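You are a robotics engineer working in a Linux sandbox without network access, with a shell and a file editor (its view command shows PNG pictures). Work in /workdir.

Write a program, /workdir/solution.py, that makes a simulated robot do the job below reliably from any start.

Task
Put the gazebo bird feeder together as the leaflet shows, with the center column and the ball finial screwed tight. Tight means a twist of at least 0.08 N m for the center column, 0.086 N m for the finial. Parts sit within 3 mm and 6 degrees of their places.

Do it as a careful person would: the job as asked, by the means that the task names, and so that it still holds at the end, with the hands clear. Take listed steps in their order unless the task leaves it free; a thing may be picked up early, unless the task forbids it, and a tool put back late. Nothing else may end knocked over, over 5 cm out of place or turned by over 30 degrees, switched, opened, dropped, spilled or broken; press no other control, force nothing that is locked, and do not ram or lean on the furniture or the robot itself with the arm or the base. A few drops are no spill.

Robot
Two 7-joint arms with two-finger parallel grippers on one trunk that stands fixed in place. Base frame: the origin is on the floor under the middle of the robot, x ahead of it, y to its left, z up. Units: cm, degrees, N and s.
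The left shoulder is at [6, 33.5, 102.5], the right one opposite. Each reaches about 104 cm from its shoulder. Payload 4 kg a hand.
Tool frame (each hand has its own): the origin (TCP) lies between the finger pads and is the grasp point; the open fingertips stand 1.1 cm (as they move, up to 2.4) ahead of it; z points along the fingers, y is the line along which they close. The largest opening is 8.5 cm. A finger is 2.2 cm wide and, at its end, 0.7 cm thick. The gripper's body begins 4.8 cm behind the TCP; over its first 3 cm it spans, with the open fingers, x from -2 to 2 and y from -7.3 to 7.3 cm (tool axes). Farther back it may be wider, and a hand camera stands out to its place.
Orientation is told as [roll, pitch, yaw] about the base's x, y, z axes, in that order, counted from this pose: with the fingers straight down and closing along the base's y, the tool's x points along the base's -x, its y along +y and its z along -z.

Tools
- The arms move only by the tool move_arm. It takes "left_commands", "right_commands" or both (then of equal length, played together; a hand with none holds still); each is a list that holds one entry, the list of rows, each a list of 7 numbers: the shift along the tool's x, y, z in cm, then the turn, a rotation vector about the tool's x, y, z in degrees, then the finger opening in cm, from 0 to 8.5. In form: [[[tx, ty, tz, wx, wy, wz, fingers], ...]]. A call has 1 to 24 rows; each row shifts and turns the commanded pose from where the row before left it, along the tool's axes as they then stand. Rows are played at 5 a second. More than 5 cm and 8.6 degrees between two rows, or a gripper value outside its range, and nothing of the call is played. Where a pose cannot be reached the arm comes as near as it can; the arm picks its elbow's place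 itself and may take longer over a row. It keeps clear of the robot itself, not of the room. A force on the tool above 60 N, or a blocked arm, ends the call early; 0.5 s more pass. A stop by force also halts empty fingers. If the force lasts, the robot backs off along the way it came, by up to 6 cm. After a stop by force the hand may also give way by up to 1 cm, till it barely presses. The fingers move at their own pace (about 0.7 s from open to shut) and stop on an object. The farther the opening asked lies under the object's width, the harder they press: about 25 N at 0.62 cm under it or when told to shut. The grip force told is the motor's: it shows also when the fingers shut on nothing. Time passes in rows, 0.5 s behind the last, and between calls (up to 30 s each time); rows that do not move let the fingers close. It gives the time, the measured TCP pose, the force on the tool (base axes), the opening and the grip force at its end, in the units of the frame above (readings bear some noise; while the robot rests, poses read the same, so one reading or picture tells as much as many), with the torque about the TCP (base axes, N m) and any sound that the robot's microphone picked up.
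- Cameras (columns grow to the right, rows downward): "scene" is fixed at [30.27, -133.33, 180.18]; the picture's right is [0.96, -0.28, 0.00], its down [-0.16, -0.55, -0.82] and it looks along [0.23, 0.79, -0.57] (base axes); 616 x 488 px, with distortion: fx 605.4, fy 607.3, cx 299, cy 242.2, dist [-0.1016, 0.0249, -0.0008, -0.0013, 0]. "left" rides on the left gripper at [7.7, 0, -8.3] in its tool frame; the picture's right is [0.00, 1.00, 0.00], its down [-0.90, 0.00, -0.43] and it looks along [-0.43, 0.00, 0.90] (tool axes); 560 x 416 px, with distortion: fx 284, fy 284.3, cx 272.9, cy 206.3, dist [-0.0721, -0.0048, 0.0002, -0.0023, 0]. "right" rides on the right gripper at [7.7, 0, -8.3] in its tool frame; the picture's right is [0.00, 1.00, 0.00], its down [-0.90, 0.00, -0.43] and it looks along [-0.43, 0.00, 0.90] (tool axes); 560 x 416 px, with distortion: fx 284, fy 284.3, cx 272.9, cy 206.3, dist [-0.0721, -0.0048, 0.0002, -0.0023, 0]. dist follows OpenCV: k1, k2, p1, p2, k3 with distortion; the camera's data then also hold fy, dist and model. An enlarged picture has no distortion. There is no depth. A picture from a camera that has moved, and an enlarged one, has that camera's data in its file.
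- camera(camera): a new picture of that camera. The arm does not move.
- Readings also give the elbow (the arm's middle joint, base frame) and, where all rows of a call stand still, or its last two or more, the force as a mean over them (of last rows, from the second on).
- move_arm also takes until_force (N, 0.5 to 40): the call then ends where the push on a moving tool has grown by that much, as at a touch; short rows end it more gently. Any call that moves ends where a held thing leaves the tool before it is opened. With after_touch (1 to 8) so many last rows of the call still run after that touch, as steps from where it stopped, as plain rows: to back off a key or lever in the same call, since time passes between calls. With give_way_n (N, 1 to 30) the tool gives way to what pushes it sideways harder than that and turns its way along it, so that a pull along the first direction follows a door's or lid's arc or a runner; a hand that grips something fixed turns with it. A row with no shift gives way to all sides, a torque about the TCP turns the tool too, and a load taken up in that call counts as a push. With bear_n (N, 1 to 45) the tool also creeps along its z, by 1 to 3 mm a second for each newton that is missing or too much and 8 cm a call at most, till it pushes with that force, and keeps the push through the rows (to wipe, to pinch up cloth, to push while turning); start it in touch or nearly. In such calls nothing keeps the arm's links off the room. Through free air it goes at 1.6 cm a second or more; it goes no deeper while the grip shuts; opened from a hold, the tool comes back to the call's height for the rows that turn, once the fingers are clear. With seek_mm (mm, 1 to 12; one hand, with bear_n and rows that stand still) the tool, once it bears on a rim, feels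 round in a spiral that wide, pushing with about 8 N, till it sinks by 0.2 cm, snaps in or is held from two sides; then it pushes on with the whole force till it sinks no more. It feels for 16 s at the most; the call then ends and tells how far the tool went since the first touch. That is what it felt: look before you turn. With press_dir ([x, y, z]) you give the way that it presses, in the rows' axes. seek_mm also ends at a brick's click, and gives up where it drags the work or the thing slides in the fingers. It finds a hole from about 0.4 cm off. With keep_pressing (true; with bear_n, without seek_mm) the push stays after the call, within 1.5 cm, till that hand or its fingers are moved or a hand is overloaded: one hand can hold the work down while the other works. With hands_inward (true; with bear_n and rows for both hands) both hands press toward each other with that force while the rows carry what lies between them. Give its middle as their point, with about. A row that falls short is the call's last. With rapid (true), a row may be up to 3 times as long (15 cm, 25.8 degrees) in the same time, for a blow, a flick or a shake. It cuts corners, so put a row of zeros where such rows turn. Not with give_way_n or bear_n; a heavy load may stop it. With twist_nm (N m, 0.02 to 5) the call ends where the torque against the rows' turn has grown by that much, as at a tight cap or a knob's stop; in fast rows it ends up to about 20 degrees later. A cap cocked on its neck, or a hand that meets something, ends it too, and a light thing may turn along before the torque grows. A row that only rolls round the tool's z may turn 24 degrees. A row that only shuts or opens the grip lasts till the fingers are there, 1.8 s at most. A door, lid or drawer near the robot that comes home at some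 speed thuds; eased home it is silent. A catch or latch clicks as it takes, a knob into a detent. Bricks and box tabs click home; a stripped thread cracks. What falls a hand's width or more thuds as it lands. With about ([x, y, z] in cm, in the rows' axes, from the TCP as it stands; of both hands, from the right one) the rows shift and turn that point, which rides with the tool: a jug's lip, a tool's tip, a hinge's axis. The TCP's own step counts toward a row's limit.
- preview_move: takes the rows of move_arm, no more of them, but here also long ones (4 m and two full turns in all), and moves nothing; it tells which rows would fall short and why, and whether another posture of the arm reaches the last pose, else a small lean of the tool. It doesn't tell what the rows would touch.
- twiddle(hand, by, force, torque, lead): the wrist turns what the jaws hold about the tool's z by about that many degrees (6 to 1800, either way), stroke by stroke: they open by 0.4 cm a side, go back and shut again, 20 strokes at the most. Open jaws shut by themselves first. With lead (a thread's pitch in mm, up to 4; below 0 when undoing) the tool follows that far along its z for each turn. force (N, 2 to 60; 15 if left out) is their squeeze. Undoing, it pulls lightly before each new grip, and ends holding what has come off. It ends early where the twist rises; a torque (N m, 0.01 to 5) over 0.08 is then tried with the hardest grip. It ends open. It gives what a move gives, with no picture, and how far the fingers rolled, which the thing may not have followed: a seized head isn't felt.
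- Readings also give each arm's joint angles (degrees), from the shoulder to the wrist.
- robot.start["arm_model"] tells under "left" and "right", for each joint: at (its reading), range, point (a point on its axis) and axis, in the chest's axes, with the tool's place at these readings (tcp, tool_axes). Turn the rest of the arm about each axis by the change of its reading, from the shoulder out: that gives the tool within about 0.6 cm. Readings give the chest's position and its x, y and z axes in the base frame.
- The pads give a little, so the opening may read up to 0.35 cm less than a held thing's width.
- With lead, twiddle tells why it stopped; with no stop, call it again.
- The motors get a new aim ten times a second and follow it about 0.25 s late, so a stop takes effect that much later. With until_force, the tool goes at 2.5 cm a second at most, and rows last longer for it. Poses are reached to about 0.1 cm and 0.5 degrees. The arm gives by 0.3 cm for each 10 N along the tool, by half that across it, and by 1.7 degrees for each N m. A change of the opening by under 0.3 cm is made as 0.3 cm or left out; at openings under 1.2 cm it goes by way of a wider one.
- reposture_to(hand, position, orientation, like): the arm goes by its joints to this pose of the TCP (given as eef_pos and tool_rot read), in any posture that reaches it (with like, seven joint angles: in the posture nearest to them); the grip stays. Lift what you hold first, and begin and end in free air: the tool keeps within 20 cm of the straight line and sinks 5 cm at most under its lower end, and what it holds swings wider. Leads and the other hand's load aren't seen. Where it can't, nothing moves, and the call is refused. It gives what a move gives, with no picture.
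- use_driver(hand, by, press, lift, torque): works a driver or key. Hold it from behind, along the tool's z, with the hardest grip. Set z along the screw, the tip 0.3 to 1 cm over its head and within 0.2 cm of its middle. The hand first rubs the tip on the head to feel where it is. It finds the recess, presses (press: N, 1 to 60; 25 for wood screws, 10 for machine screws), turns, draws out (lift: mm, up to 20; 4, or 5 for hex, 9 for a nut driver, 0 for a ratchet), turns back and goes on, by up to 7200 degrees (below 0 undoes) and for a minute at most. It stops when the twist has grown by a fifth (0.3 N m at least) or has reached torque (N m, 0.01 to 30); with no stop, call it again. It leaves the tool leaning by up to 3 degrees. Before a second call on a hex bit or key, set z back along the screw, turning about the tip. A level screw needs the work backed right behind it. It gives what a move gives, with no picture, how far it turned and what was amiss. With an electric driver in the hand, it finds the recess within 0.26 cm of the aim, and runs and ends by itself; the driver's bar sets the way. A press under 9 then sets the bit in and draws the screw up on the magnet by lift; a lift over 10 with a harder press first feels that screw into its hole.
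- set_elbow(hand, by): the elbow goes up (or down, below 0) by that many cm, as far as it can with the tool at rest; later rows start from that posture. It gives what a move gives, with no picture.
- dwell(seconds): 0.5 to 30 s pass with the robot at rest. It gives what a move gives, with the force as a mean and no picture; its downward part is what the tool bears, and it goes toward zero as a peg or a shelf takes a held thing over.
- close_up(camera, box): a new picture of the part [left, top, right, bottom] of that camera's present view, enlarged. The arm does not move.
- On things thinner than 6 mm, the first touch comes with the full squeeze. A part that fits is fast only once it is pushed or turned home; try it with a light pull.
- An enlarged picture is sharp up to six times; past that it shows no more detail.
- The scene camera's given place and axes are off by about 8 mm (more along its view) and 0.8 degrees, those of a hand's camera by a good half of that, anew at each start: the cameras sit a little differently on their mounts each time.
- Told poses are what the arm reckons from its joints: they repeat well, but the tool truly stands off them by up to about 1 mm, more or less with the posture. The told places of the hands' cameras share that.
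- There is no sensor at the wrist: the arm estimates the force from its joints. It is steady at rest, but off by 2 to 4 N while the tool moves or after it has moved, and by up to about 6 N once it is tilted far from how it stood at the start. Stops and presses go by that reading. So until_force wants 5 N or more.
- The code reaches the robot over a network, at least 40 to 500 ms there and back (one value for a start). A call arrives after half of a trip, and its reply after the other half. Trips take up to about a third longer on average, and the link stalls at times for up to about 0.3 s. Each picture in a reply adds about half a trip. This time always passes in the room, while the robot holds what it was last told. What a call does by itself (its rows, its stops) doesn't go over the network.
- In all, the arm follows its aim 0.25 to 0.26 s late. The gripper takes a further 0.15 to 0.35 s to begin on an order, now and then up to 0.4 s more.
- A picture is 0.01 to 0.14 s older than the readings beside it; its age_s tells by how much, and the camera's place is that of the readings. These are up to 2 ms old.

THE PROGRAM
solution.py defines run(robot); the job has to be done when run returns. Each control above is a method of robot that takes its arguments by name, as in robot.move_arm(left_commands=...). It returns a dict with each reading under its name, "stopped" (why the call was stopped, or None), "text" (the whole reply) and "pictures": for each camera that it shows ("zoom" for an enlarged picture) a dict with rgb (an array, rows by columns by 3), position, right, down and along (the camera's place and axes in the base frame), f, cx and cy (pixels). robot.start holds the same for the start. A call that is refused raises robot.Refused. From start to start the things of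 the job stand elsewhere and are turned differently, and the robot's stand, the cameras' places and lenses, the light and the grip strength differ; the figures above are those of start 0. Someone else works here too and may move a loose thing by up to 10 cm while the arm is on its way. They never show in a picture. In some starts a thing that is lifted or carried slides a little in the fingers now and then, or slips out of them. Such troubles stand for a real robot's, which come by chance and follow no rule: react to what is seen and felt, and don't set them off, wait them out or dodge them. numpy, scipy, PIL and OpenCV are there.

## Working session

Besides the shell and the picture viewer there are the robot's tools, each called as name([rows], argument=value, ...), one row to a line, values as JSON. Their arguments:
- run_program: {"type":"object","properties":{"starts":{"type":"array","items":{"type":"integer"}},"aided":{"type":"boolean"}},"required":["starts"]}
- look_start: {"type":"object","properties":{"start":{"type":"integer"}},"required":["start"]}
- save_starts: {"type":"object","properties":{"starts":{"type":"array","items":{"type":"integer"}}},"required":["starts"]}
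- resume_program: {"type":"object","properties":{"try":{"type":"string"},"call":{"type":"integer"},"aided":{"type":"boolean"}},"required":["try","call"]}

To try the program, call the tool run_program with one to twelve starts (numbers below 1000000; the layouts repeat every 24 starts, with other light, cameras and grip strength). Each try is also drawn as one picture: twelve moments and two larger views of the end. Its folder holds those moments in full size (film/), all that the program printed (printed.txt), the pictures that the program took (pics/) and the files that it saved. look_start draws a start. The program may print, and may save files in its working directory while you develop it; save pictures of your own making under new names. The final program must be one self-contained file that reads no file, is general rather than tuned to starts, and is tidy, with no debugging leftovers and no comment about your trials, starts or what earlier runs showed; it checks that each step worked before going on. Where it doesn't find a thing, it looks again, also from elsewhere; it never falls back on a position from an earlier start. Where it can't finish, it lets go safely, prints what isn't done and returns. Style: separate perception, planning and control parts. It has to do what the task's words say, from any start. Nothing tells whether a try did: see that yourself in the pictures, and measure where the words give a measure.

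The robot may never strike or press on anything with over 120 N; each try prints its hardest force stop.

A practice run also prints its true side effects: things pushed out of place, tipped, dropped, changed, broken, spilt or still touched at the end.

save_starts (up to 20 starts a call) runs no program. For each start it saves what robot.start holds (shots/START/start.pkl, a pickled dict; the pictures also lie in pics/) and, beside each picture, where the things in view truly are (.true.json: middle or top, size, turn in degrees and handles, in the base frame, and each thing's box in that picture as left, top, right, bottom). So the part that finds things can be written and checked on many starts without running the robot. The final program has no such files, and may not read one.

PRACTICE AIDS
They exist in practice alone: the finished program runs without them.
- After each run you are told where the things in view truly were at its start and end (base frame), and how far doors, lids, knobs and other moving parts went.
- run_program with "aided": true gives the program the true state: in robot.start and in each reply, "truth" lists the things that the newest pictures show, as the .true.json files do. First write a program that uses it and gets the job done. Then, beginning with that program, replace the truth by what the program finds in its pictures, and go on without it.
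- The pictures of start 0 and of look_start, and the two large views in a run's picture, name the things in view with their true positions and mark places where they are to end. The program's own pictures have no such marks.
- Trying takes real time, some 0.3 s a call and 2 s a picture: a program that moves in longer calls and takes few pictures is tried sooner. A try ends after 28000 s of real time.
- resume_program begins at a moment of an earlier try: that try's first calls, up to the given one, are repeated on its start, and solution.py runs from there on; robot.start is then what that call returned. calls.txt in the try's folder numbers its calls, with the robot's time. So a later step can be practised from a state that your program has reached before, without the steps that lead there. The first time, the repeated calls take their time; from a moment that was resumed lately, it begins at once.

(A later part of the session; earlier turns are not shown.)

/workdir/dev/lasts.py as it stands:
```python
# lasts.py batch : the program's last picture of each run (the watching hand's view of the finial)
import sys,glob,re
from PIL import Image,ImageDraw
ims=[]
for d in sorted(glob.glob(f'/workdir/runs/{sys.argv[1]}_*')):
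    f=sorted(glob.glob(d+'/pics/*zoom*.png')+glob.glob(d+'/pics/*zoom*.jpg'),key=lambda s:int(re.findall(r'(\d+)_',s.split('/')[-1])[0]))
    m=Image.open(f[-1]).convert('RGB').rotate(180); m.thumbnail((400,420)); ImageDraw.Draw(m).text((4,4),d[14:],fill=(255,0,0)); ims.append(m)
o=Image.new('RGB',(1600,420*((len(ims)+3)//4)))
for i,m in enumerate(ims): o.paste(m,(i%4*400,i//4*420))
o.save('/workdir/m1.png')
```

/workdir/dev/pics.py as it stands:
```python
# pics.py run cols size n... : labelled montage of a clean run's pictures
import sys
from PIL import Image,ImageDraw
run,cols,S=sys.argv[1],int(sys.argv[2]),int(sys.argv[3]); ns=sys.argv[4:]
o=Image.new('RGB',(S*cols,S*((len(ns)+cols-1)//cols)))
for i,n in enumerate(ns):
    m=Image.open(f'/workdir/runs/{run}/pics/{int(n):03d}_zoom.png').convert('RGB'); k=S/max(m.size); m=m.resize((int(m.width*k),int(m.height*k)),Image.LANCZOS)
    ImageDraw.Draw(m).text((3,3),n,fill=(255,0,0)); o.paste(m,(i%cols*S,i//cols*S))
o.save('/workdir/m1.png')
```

run_program(starts=[261,262,263,264,265,266,267,268])

```text
start 261: the program ran to its end; ended at 1832 s after 912 calls; force stops 0; side effects: none; picture: runs/067_start261/film.png
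truly, at the start (base frame, cm): feeder base middle [68.8, 9.7, 75.3], turned -93.0 degrees; gazebo post middle [59.1, 36.7, 80.0], turned -116.0 degrees; gazebo post middle [57.2, 32.7, 80.0], turned -116.0 degrees; gazebo post middle [55.3, 28.7, 80.0], turned -116.0 degrees; shingle roof middle [81.6, 39.6, 78.7], turned 84.0 degrees; gazebo post middle [62.9, 34.8, 80.0], turned -116.0 degrees; gazebo post middle [61.0, 30.9, 80.0], turned -116.0 degrees; gazebo post middle [59.1, 26.9, 80.0], turned -116.0 degrees; eave ring middle [79.1, -28.7, 74.7], turned -159.0 degrees; seed tube middle [88.2, 11.7, 78.8], turned -156.0 degrees; gazebo railing middle [57.1, -12.2, 77.3], turned -98.0 degrees; gazebo railing middle [56.3, -18.3, 77.3], turned -98.0 degrees; gazebo railing middle [55.4, -24.4, 77.3], turned -98.0 degrees; gazebo railing middle [61.4, -12.7, 77.3], turned -98.0 degrees; gazebo railing middle [60.6, -18.9, 77.3], turned -98.0 degrees; gazebo railing middle [59.8, -25.0, 77.3], turned -98.0 degrees
truly, at the end (base frame, cm): feeder base middle [64.6, 4.5, 75.3], turned 128.0 degrees; gazebo post middle [67.4, 11.2, 80.6], turned -83.0 degrees; gazebo post middle [61.8, -2.1, 80.6], turned -83.0 degrees; gazebo post middle [60.3, 10.3, 80.6], turned -53.0 degrees; shingle roof middle [64.6, 4.5, 90.1], turned 68.0 degrees; gazebo post middle [69.0, -1.2, 80.6], turned -128.0 degrees; gazebo post middle [57.5, 3.6, 80.6], turned -83.0 degrees; gazebo post middle [71.8, 5.5, 80.6], turned -97.0 degrees; eave ring middle [64.7, 4.5, 85.5], turned -113.0 degrees; seed tube middle [64.6, 4.5, 80.0], turned -163.0 degrees; gazebo railing middle [58.8, 6.9, 77.9], turned 68.0 degrees; gazebo railing middle [70.5, 2.2, 77.9], turned 68.0 degrees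; gazebo railing middle [65.5, -1.7, 77.9], turned -172.0 degrees; gazebo railing middle [59.7, 0.7, 77.9], turned -52.0 degrees; gazebo railing middle [69.6, 8.4, 77.9], turned -52.0 degrees; gazebo railing middle [63.8, 10.7, 77.9], turned -172.0 degrees
The bird feeder is put together.

start 262: the program ran to its end; ended at 1767 s after 900 calls; force stops 0; side effects: none; picture: runs/067_start262/film.png
truly, at the start (base frame, cm): feeder base middle [65.9, 6.5, 75.3], turned -5.0 degrees; gazebo post middle [55.6, 30.2, 80.0], turned -70.0 degrees; gazebo post middle [57.1, 26.0, 80.0], turned -70.0 degrees; gazebo post middle [58.6, 21.9, 80.0], turned -70.0 degrees; shingle roof middle [81.5, 38.0, 78.7], turned -119.0 degrees; gazebo post middle [59.6, 31.6, 80.0], turned -70.0 degrees; gazebo post middle [61.1, 27.4, 80.0], turned -70.0 degrees; gazebo post middle [62.5, 23.3, 80.0], turned -70.0 degrees; eave ring middle [79.6, -32.7, 74.7], turned -131.0 degrees; seed tube middle [70.5, -9.6, 78.8], turned 28.0 degrees; gazebo railing middle [54.3, -13.0, 77.3], turned -95.0 degrees; gazebo railing middle [53.8, -19.2, 77.3], turned -95.0 degrees; gazebo railing middle [53.3, -25.4, 77.3], turned -95.0 degrees; gazebo railing middle [58.7, -13.4, 77.3], turned -95.0 degrees; gazebo railing middle [58.2, -19.6, 77.3], turned -95.0 degrees; gazebo railing middle [57.7, -25.8, 77.3], turned -95.0 degrees
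truly, at the end (base frame, cm): feeder base middle [63.8, 3.2, 75.3], turned 2.0 degrees; gazebo post middle [67.6, -3.0, 80.6], turned 16.0 degrees; gazebo post middle [71.0, 3.4, 80.6], turned 77.0 degrees; gazebo post middle [60.4, -3.2, 80.6], turned 63.0 degrees; shingle roof middle [63.9, 3.2, 90.1], turned 2.0 degrees; gazebo post middle [67.1, 9.5, 80.6], turned 43.0 degrees; gazebo post middle [56.6, 2.9, 80.6], turned 77.0 degrees; gazebo post middle [59.9, 9.3, 80.6], turned 88.0 degrees; eave ring middle [63.7, 3.2, 85.5], turned 62.0 degrees; seed tube middle [63.7, 3.1, 80.0], turned -161.0 degrees; gazebo railing middle [63.5, 9.4, 77.9], turned -178.0 degrees; gazebo railing middle [64.0, -3.1, 77.9], turned -178.0 degrees; gazebo railing middle [58.2, 6.0, 77.9], turned 62.0 degrees; gazebo railing middle [69.0, 6.5, 77.9], turned -58.0 degrees; gazebo railing middle [69.3, 0.3, 77.9], turned 62.0 degrees; gazebo railing middle [58.5, -0.2, 77.9], turned -58.0 degrees
The bird feeder is put together.

start 263: the program ran to its end; ended at 2665 s after 1217 calls; force stops 0; side effects: none; picture: runs/067_start263/film.png
truly, at the start (base frame, cm): feeder base middle [76.1, 11.7, 75.3], turned 120.0 degrees; gazebo post middle [53.1, 29.2, 80.0], turned -80.0 degrees; gazebo post middle [53.9, 24.9, 80.0], turned -80.0 degrees; gazebo post middle [54.7, 20.6, 80.0], turned -80.0 degrees; shingle roof middle [77.1, 37.2, 78.7], turned 172.0 degrees; gazebo post middle [57.3, 30.0, 80.0], turned -80.0 degrees; gazebo post middle [58.0, 25.6, 80.0], turned -80.0 degrees; gazebo post middle [58.8, 21.3, 80.0], turned -80.0 degrees; eave ring middle [76.7, -31.4, 74.7], turned -106.0 degrees; seed tube middle [71.7, -10.0,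 78.8], turned 91.0 degrees; gazebo railing middle [57.6, -11.5, 77.3], turned -90.0 degrees; gazebo railing middle [57.6, -17.7, 77.3], turned -90.0 degrees; gazebo railing middle [57.6, -23.9, 77.3], turned -90.0 degrees; gazebo railing middle [62.0, -11.5, 77.3], turned -90.0 degrees; gazebo railing middle [62.0, -17.7, 77.3], turned -90.0 degrees; gazebo railing middle [62.0, -23.9, 77.3], turned -90.0 degrees
truly, at the end (base frame, cm): feeder base middle [64.1, 1.9, 75.3], turned -116.0 degrees; gazebo post middle [60.1, 7.9, 80.6], turned 124.0 degrees; gazebo post middle [67.3, 8.5, 80.6], turned -175.0 degrees; gazebo post middle [60.9, -4.5, 80.6], turned 149.0 degrees; shingle roof middle [64.0, 2.0, 90.1], turned -56.0 degrees; gazebo post middle [71.2, 2.5, 80.6], turned 169.0 degrees; gazebo post middle [68.1, -4.0, 80.6], turned -161.0 degrees; gazebo post middle [56.9, 1.4, 80.6], turned 154.0 degrees; eave ring middle [64.1, 1.9, 85.5], turned -176.0 degrees; seed tube middle [64.0, 2.0, 80.0], turned -138.0 degrees; gazebo railing middle [64.5, -4.3, 77.9], turned -176.0 degrees; gazebo railing middle [69.3, 5.5, 77.9], turned -56.0 degrees; gazebo railing middle [63.6, 8.2, 77.9], turned -176.0 degrees; gazebo railing middle [58.9, -1.6, 77.9], turned 125.0 degrees; gazebo railing middle [69.7, -0.8, 77.9], turned 64.0 degrees; gazebo railing middle [58.4, 4.6, 77.9], turned 64.0 degrees
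Looking again, as the seed tube slipped out of the fingers.
Looking again, as the post does not go into its seat.
The bird feeder is put together.

start 264: the program ran to its end; ended at 1749 s after 901 calls; force stops 0; side effects: none; picture: runs/067_start264/film.png
truly, at the start (base frame, cm): feeder base middle [74.7, -1.3, 75.3], turned 176.0 degrees; gazebo post middle [54.4, 23.5, 80.0], turned -98.0 degrees; gazebo post middle [53.8, 19.1, 80.0], turned -98.0 degrees; gazebo post middle [53.2, 14.7, 80.0], turned -98.0 degrees; shingle roof middle [73.4, 36.1, 78.7], turned -88.0 degrees; gazebo post middle [58.6, 22.9, 80.0], turned -98.0 degrees; gazebo post middle [58.0, 18.5, 80.0], turned -98.0 degrees; gazebo post middle [57.4, 14.2, 80.0], turned -98.0 degrees; eave ring middle [76.8, -27.2, 74.7], turned 37.0 degrees; seed tube middle [74.1, 13.5, 78.8], turned 118.0 degrees; gazebo railing middle [55.1, -10.7, 77.3], turned -86.0 degrees; gazebo railing middle [55.5, -16.9, 77.3], turned -86.0 degrees; gazebo railing middle [55.9, -23.1, 77.3], turned -86.0 degrees; gazebo railing middle [59.5, -10.4, 77.3], turned -86.0 degrees; gazebo railing middle [59.9, -16.6, 77.3], turned -86.0 degrees; gazebo railing middle [60.3, -22.8, 77.3], turned -86.0 degrees
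truly, at the end (base frame, cm): feeder base middle [70.5, -2.4, 75.3], turned -124.0 degrees; gazebo post middle [73.7, -8.8, 80.6], turned 131.0 degrees; gazebo post middle [67.3, 4.2, 80.6], turned 57.0 degrees; gazebo post middle [74.5, 3.7, 80.6], turned 71.0 degrees; shingle roof middle [70.5, -2.3, 90.1], turned 116.0 degrees; gazebo post middle [66.5, -8.3, 80.6], turned 131.0 degrees; gazebo post middle [77.7, -2.8, 80.6], turned 86.0 degrees; gazebo post middle [63.3, -1.8, 80.6], turned 71.0 degrees; eave ring middle [70.5, -2.4, 85.5], turned -124.0 degrees; seed tube middle [70.6, -2.4, 80.0], turned -64.0 degrees; gazebo railing middle [65.3, 1.1, 77.9], turned 56.0 degrees; gazebo railing middle [70.2, -8.6, 77.9], turned -4.0 degrees; gazebo railing middle [70.9, 3.9, 77.9], turned 176.0 degrees; gazebo railing middle [75.7, -5.8, 77.9], turned -123.0 degrees; gazebo railing middle [76.1, 0.5, 77.9], turned 116.0 degrees; gazebo railing middle [64.9, -5.2, 77.9], turned 116.0 degrees
The bird feeder is put together.

start 265: the program ran to its end; ended at 2405 s after 1164 calls; force stops 0; side effects: none; picture: runs/067_start265/film.png
truly, at the start (base frame, cm): feeder base middle [76.0, -10.3, 75.3], turned -173.0 degrees; gazebo post middle [53.2, 19.4, 80.0], turned -93.0 degrees; gazebo post middle [52.9, 15.0, 80.0], turned -93.0 degrees; gazebo post middle [52.7, 10.6, 80.0], turned -93.0 degrees; shingle roof middle [76.3, 20.5, 78.7], turned 20.0 degrees; gazebo post middle [57.4, 19.1, 80.0], turned -93.0 degrees; gazebo post middle [57.1, 14.7, 80.0], turned -93.0 degrees; gazebo post middle [56.9, 10.3, 80.0], turned -93.0 degrees; eave ring middle [68.3, -48.5, 74.7], turned -15.0 degrees; seed tube middle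 [70.2, -33.7, 78.8], turned -8.0 degrees; gazebo railing middle [55.9, -17.2, 77.3], turned -103.0 degrees; gazebo railing middle [54.6, -23.2, 77.3], turned -103.0 degrees; gazebo railing middle [53.2, -29.3, 77.3], turned -103.0 degrees; gazebo railing middle [60.2, -18.2, 77.3], turned -103.0 degrees; gazebo railing middle [58.9, -24.2, 77.3], turned -103.0 degrees; gazebo railing middle [57.5, -30.3, 77.3], turned -103.0 degrees
truly, at the end (base frame, cm): feeder base middle [66.4, -3.5, 75.3], turned -174.0 degrees; gazebo post middle [63.4, -10.1, 80.6], turned 141.0 degrees; gazebo post middle [69.3, 3.1, 80.6], turned 65.0 degrees; gazebo post middle [62.1, 2.4, 80.6], turned 36.0 degrees; shingle roof middle [66.4, -3.4, 90.1], turned -174.0 degrees; gazebo post middle [59.2, -4.2, 80.6], turned 95.0 degrees; gazebo post middle [73.5, -2.7, 80.6], turned 50.0 degrees; gazebo post middle [70.6, -9.3, 80.6], turned 35.0 degrees; eave ring middle [66.4, -3.5, 85.5], turned -175.0 degrees; seed tube middle [66.3, -3.4, 80.0], turned -167.0 degrees; gazebo railing middle [65.7, 2.7, 77.9], turned -174.0 degrees; gazebo railing middle [67.0, -9.7, 77.9], turned -174.0 degrees; gazebo railing middle [60.6, -1.0, 77.9], turned 66.0 degrees; gazebo railing middle [72.1, -6.0, 77.9], turned 66.0 degrees; gazebo railing middle [71.4, 0.2, 77.9], turned -54.0 degrees; gazebo railing middle [61.3, -7.2, 77.9], turned 126.0 degrees
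Looking again, as the fingers did not close on the seed tube.
Looking again, as the railing slipped out of the fingers.
Looking again, as the roof slipped out of the fingers.
The bird feeder is put together.

start 266: the program ran to its end; ended at 1935 s after 962 calls; force stops 0; side effects: none; picture: runs/067_start266/film.png
truly, at the start (base frame, cm): feeder base middle [70.8, 5.5, 75.3], turned -90.0 degrees; gazebo post middle [58.3, 31.5, 80.0], turned -109.0 degrees; gazebo post middle [56.9, 27.3, 80.0], turned -109.0 degrees; gazebo post middle [55.5, 23.2, 80.0], turned -109.0 degrees; shingle roof middle [79.7, 29.6, 78.7], turned 1.0 degrees; gazebo post middle [62.3, 30.1, 80.0], turned -109.0 degrees; gazebo post middle [60.9, 26.0, 80.0], turned -109.0 degrees; gazebo post middle [59.5, 21.8, 80.0], turned -109.0 degrees; eave ring middle [77.0, -32.6, 74.7], turned 169.0 degrees; seed tube middle [73.2, -12.5, 78.8], turned -176.0 degrees; gazebo railing middle [56.0, -18.6, 77.3], turned -82.0 degrees; gazebo railing middle [56.8, -24.7, 77.3], turned -82.0 degrees; gazebo railing middle [57.7, -30.9, 77.3], turned -82.0 degrees; gazebo railing middle [60.4, -18.0, 77.3], turned -82.0 degrees; gazebo railing middle [61.2, -24.1, 77.3], turned -82.0 degrees; gazebo railing middle [62.1, -30.2, 77.3], turned -82.0 degrees
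truly, at the end (base frame, cm): feeder base middle [65.3, -1.0, 75.3], turned -78.0 degrees; gazebo post middle [70.7, 3.7, 80.6], turned 8.0 degrees; gazebo post middle [72.1, -3.4, 80.6], turned 57.0 degrees; gazebo post middle [63.9, 6.0, 80.6], turned 42.0 degrees; shingle roof middle [65.4, -1.0, 90.1], turned 162.0 degrees; gazebo post middle [59.9, -5.9, 80.6], turned 71.0 degrees; gazebo post middle [66.7, -8.1, 80.6], turned 57.0 degrees; gazebo post middle [58.5, 1.2, 80.6], turned 57.0 degrees; eave ring middle [65.3, -1.1, 85.5], turned -19.0 degrees; seed tube middle [65.3, -1.0, 80.0], turned -14.0 degrees; gazebo railing middle [61.1, 3.6, 77.9], turned 42.0 degrees; gazebo railing middle [71.4, 0.3, 77.9], turned 102.0 degrees; gazebo railing middle [63.4, -7.0, 77.9], turned -18.0 degrees; gazebo railing middle [69.5, -5.7, 77.9], turned -138.0 degrees; gazebo railing middle [59.2, -2.4, 77.9], turned 102.0 degrees; gazebo railing middle [67.3, 4.9, 77.9], turned 162.0 degrees
Looking again, as the fingers did not close on the eave ring.
The bird feeder is put together.

start 267: the program ran to its end; ended at 1936 s after 959 calls; force stops 0; side effects: none; picture: runs/067_start267/film.png
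truly, at the start (base frame, cm): feeder base middle [68.1, 0.2, 75.3], turned -94.0 degrees; gazebo post middle [56.6, 29.1, 80.0], turned -96.0 degrees; gazebo post middle [56.1, 24.8, 80.0], turned -96.0 degrees; gazebo post middle [55.7, 20.4, 80.0], turned -96.0 degrees; shingle roof middle [76.4, 24.5, 78.7], turned 2.0 degrees; gazebo post middle [60.8, 28.7, 80.0], turned -96.0 degrees; gazebo post middle [60.3, 24.3, 80.0], turned -96.0 degrees; gazebo post middle [59.9, 20.0, 80.0], turned -96.0 degrees; eave ring middle [77.8, -33.6, 74.7], turned 161.0 degrees; seed tube middle [84.0, -17.6, 78.8], turned -40.0 degrees; gazebo railing middle [54.1, -18.6, 77.3], turned -98.0 degrees; gazebo railing middle [53.2, -24.7, 77.3], turned -98.0 degrees; gazebo railing middle [52.2, -30.8, 77.3], turned -98.0 degrees; gazebo railing middle [58.4, -19.2, 77.3], turned -98.0 degrees; gazebo railing middle [57.5, -25.3, 77.3], turned -98.0 degrees; gazebo railing middle [56.6, -31.5, 77.3], turned -98.0 degrees
truly, at the end (base frame, cm): feeder base middle [61.6, -0.9, 75.3], turned -44.0 degrees; gazebo post middle [68.5, 1.1, 80.6], turned 121.0 degrees; gazebo post middle [63.3, 6.1, 80.6], turned 76.0 degrees; gazebo post middle [56.4, 4.1, 80.6], turned 91.0 degrees; shingle roof middle [61.6, -0.9, 90.1], turned -163.0 degrees; gazebo post middle [59.9, -7.8, 80.6], turned 106.0 degrees; gazebo post middle [66.8, -5.9, 80.6], turned 106.0 degrees; gazebo post middle [54.7, -2.9, 80.6], turned 121.0 degrees; eave ring middle [61.6, -0.9, 85.5], turned -44.0 degrees; seed tube middle [61.7, -0.8, 80.0], turned 172.0 degrees; gazebo railing middle [67.7, -2.3, 77.9], turned -104.0 degrees; gazebo railing middle [57.3, -5.4, 77.9], turned 137.0 degrees;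 gazebo railing middle [63.4, -6.8, 77.9], turned 16.0 degrees; gazebo railing middle [55.5, 0.6, 77.9], turned 77.0 degrees; gazebo railing middle [65.9, 3.7, 77.9], turned 137.0 degrees; gazebo railing middle [59.8, 5.1, 77.9], turned 17.0 degrees
The bird feeder is put together.

start 268: the program ran to its end; ended at 1910 s after 983 calls; force stops 0; side effects: none; picture: runs/067_start268/film.png
truly, at the start (base frame, cm): feeder base middle [73.2, 0.0, 75.3], turned -82.0 degrees; gazebo post middle [55.8, 26.7, 80.0], turned -103.0 degrees; gazebo post middle [54.9, 22.4, 80.0], turned -103.0 degrees; gazebo post middle [53.9, 18.1, 80.0], turned -103.0 degrees; shingle roof middle [76.6, 27.8, 78.7], turned 91.0 degrees; gazebo post middle [59.9, 25.7, 80.0], turned -103.0 degrees; gazebo post middle [59.0, 21.5, 80.0], turned -103.0 degrees; gazebo post middle [58.0, 17.2, 80.0], turned -103.0 degrees; eave ring middle [78.5, -26.7, 74.7], turned 174.0 degrees; seed tube middle [54.8, 7.8, 78.8], turned -76.0 degrees; gazebo railing middle [54.3, -13.3, 77.3], turned -87.0 degrees; gazebo railing middle [54.6, -19.5, 77.3], turned -87.0 degrees; gazebo railing middle [54.9, -25.7, 77.3], turned -87.0 degrees; gazebo railing middle [58.7, -13.1, 77.3], turned -87.0 degrees; gazebo railing middle [59.0, -19.3, 77.3], turned -87.0 degrees; gazebo railing middle [59.3, -25.5, 77.3], turned -87.0 degrees
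truly, at the end (base frame, cm): feeder base middle [65.1, 1.0, 75.3], turned -113.0 degrees; gazebo post middle [69.4, -4.8, 80.6], turned -154.0 degrees; gazebo post middle [68.0, 7.6, 80.6], turned -174.0 degrees; gazebo post middle [57.9, 0.2, 80.6], turned 172.0 degrees; shingle roof middle [65.1, 1.0, 90.1], turned 7.0 degrees; gazebo post middle [60.8, 6.8, 80.6], turned 129.0 degrees; gazebo post middle [72.3, 1.8, 80.6], turned -174.0 degrees; gazebo post middle [62.2, -5.6, 80.6], turned 171.0 degrees; eave ring middle [65.2, 1.0, 85.5], turned 126.0 degrees; seed tube middle [65.1, 0.9, 80.0], turned -153.0 degrees; gazebo railing middle [60.1, -2.8, 77.9], turned -53.0 degrees; gazebo railing middle [65.9, -5.2, 77.9], turned -173.0 degrees; gazebo railing middle [59.3, 3.4, 77.9], turned 67.0 degrees; gazebo railing middle [70.1, 4.7, 77.9], turned -53.0 degrees; gazebo railing middle [64.3, 7.2, 77.9], turned -173.0 degrees; gazebo railing middle [70.8, -1.5, 77.9], turned 67.0 degrees
The bird feeder is put together.
```

```bash
cd /workdir; diff solution.py runs/067_start268/solution.py && echo same; python3 dev/lasts.py 067; cp m1.png m2.png; python3 dev/pics.py 066_start254 4 450 86 102 104 131 152 154 156 182
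```

```text
same
```

View /workdir/m2.png

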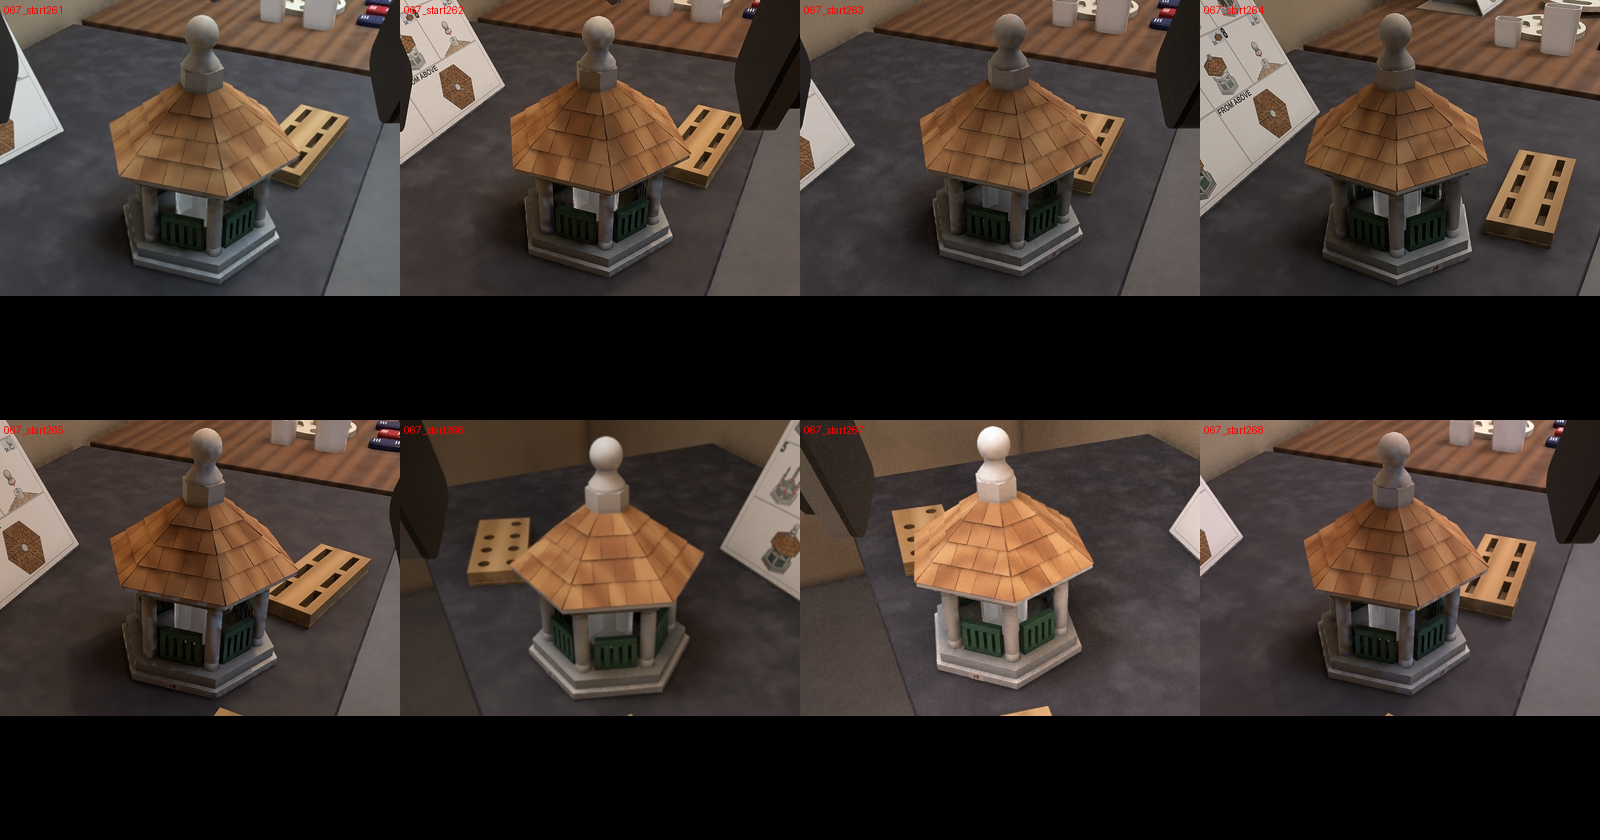

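View /workdir/m1.png

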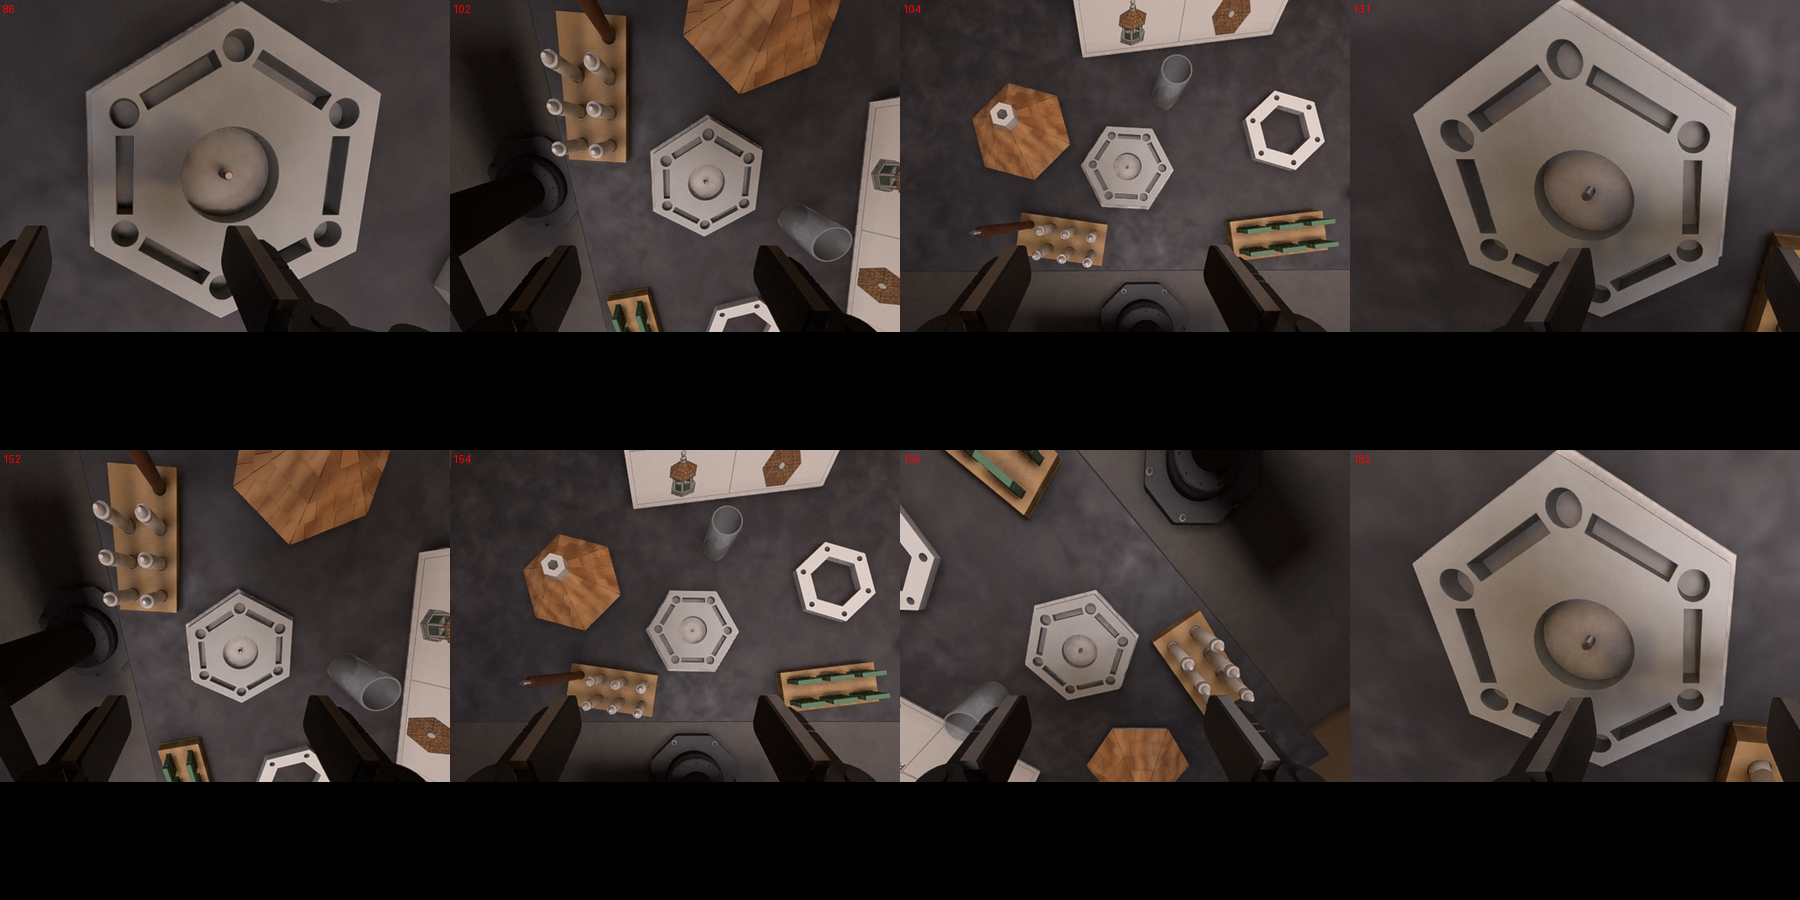

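```bash
cd /workdir && md5sum solution.py runs/066_*/solution.py runs/067_*/solution.py | awk '{print $1}' | sort | uniq -c && python3 -m py_compile solution.py && wc -l solution.py && grep -nE "open\(|pickle|truth|np\.load|imread|imwrite|\.save\(|TODO|DEBUG" solution.py; echo "--- imports"; grep -nE "^(import|from) " solution.py; echo "--- last lines of each final try"; for d in runs/066_* runs/067_*; do echo "== $d"; tail -n 2 $d/printed.txt; done
```

```text
     17 f04fea2d9e7a75afc13005c5e0525ff3
2270 solution.py
--- imports
6:import contextlib
7:import copy
8:import functools
9:import itertools
10:from dataclasses import dataclass, replace
12:import cv2
13:import numpy as np
14:from scipy.optimize import linear_sum_assignment
15:from scipy.sparse.csgraph import dijkstra
16:from scipy.spatial import ConvexHull
17:from scipy.spatial.transform import Rotation
--- last lines of each final try
== runs/066_start254
Looking again, as the base slipped out of the fingers.
The bird feeder is put together.
== runs/066_start255
The bird feeder is put together.
== runs/066_start256
The bird feeder is put together.
== runs/066_start257
The bird feeder is put together.
== runs/066_start258
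Looking again, as the base is not where it was.
The bird feeder is put together.
== runs/066_start259
Looking again, as the seed tube slipped out of the fingers.
The bird feeder is put together.
== runs/066_start260
Looking again, as the seed tube is not where it was.
The bird feeder is put together.
== runs/066_start277
The bird feeder is put together.
== runs/067_start261
The bird feeder is put together.
== runs/067_start262
The bird feeder is put together.
== runs/067_start263
Looking again, as the post does not go into its seat.
The bird feeder is put together.
== runs/067_start264
The bird feeder is put together.
== runs/067_start265
Looking again, as the roof slipped out of the fingers.
The bird feeder is put together.
== runs/067_start266
Looking again, as the fingers did not close on the eave ring.
The bird feeder is put together.
== runs/067_start267
The bird feeder is put together.
== runs/067_start268
The bird feeder is put together.
```

```bash
cd /workdir && for d in runs/066_* runs/067_*; do echo "== $d"; grep -iE "column|finial|slip|touch|miss|not where|again|tight" $d/printed.txt | head -20; done; echo; grep -nE "twiddle|twist_nm|torque" solution.py | head -30
```

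```text
== runs/066_start254
Looking again, as the left hand's fingers met something.
Looking again, as the base slipped out of the fingers.
== runs/066_start255
== runs/066_start256
== runs/066_start257
== runs/066_start258
Looking again, as the base is not where it was.
== runs/066_start259
Looking again, as the seed tube slipped out of the fingers.
== runs/066_start260
Looking again, as the seed tube is not where it was.
== runs/066_start277
== runs/067_start261
== runs/067_start262
== runs/067_start263
Looking again, as the seed tube slipped out of the fingers.
Looking again, as the post does not go into its seat.
== runs/067_start264
== runs/067_start265
Looking again, as the fingers did not close on the seed tube.
Looking again, as the railing slipped out of the fingers.
Looking again, as the roof slipped out of the fingers.
== runs/067_start266
Looking again, as the fingers did not close on the eave ring.
== runs/067_start267
== runs/067_start268

1777:        Gives the mean torque about that axis at the ends of the strokes.
1779:        forth, torques = axis * spin(np.linspace(0, -sweep, int(sweep / 7.5) + 1)) * hold, []
1787:            torques.append(self.reading("wrist_torque")[2])
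1789:        return np.mean(torques)
2103:        turns, due, signs, torques = 0, 0, 0, []
2111:            torques.append(arm.wind(axis, hold, sweep, strokes))
2116:                signs += int(height - self.height < 0.04) + int(torques[-1] - torques[0] > step.twist)
```

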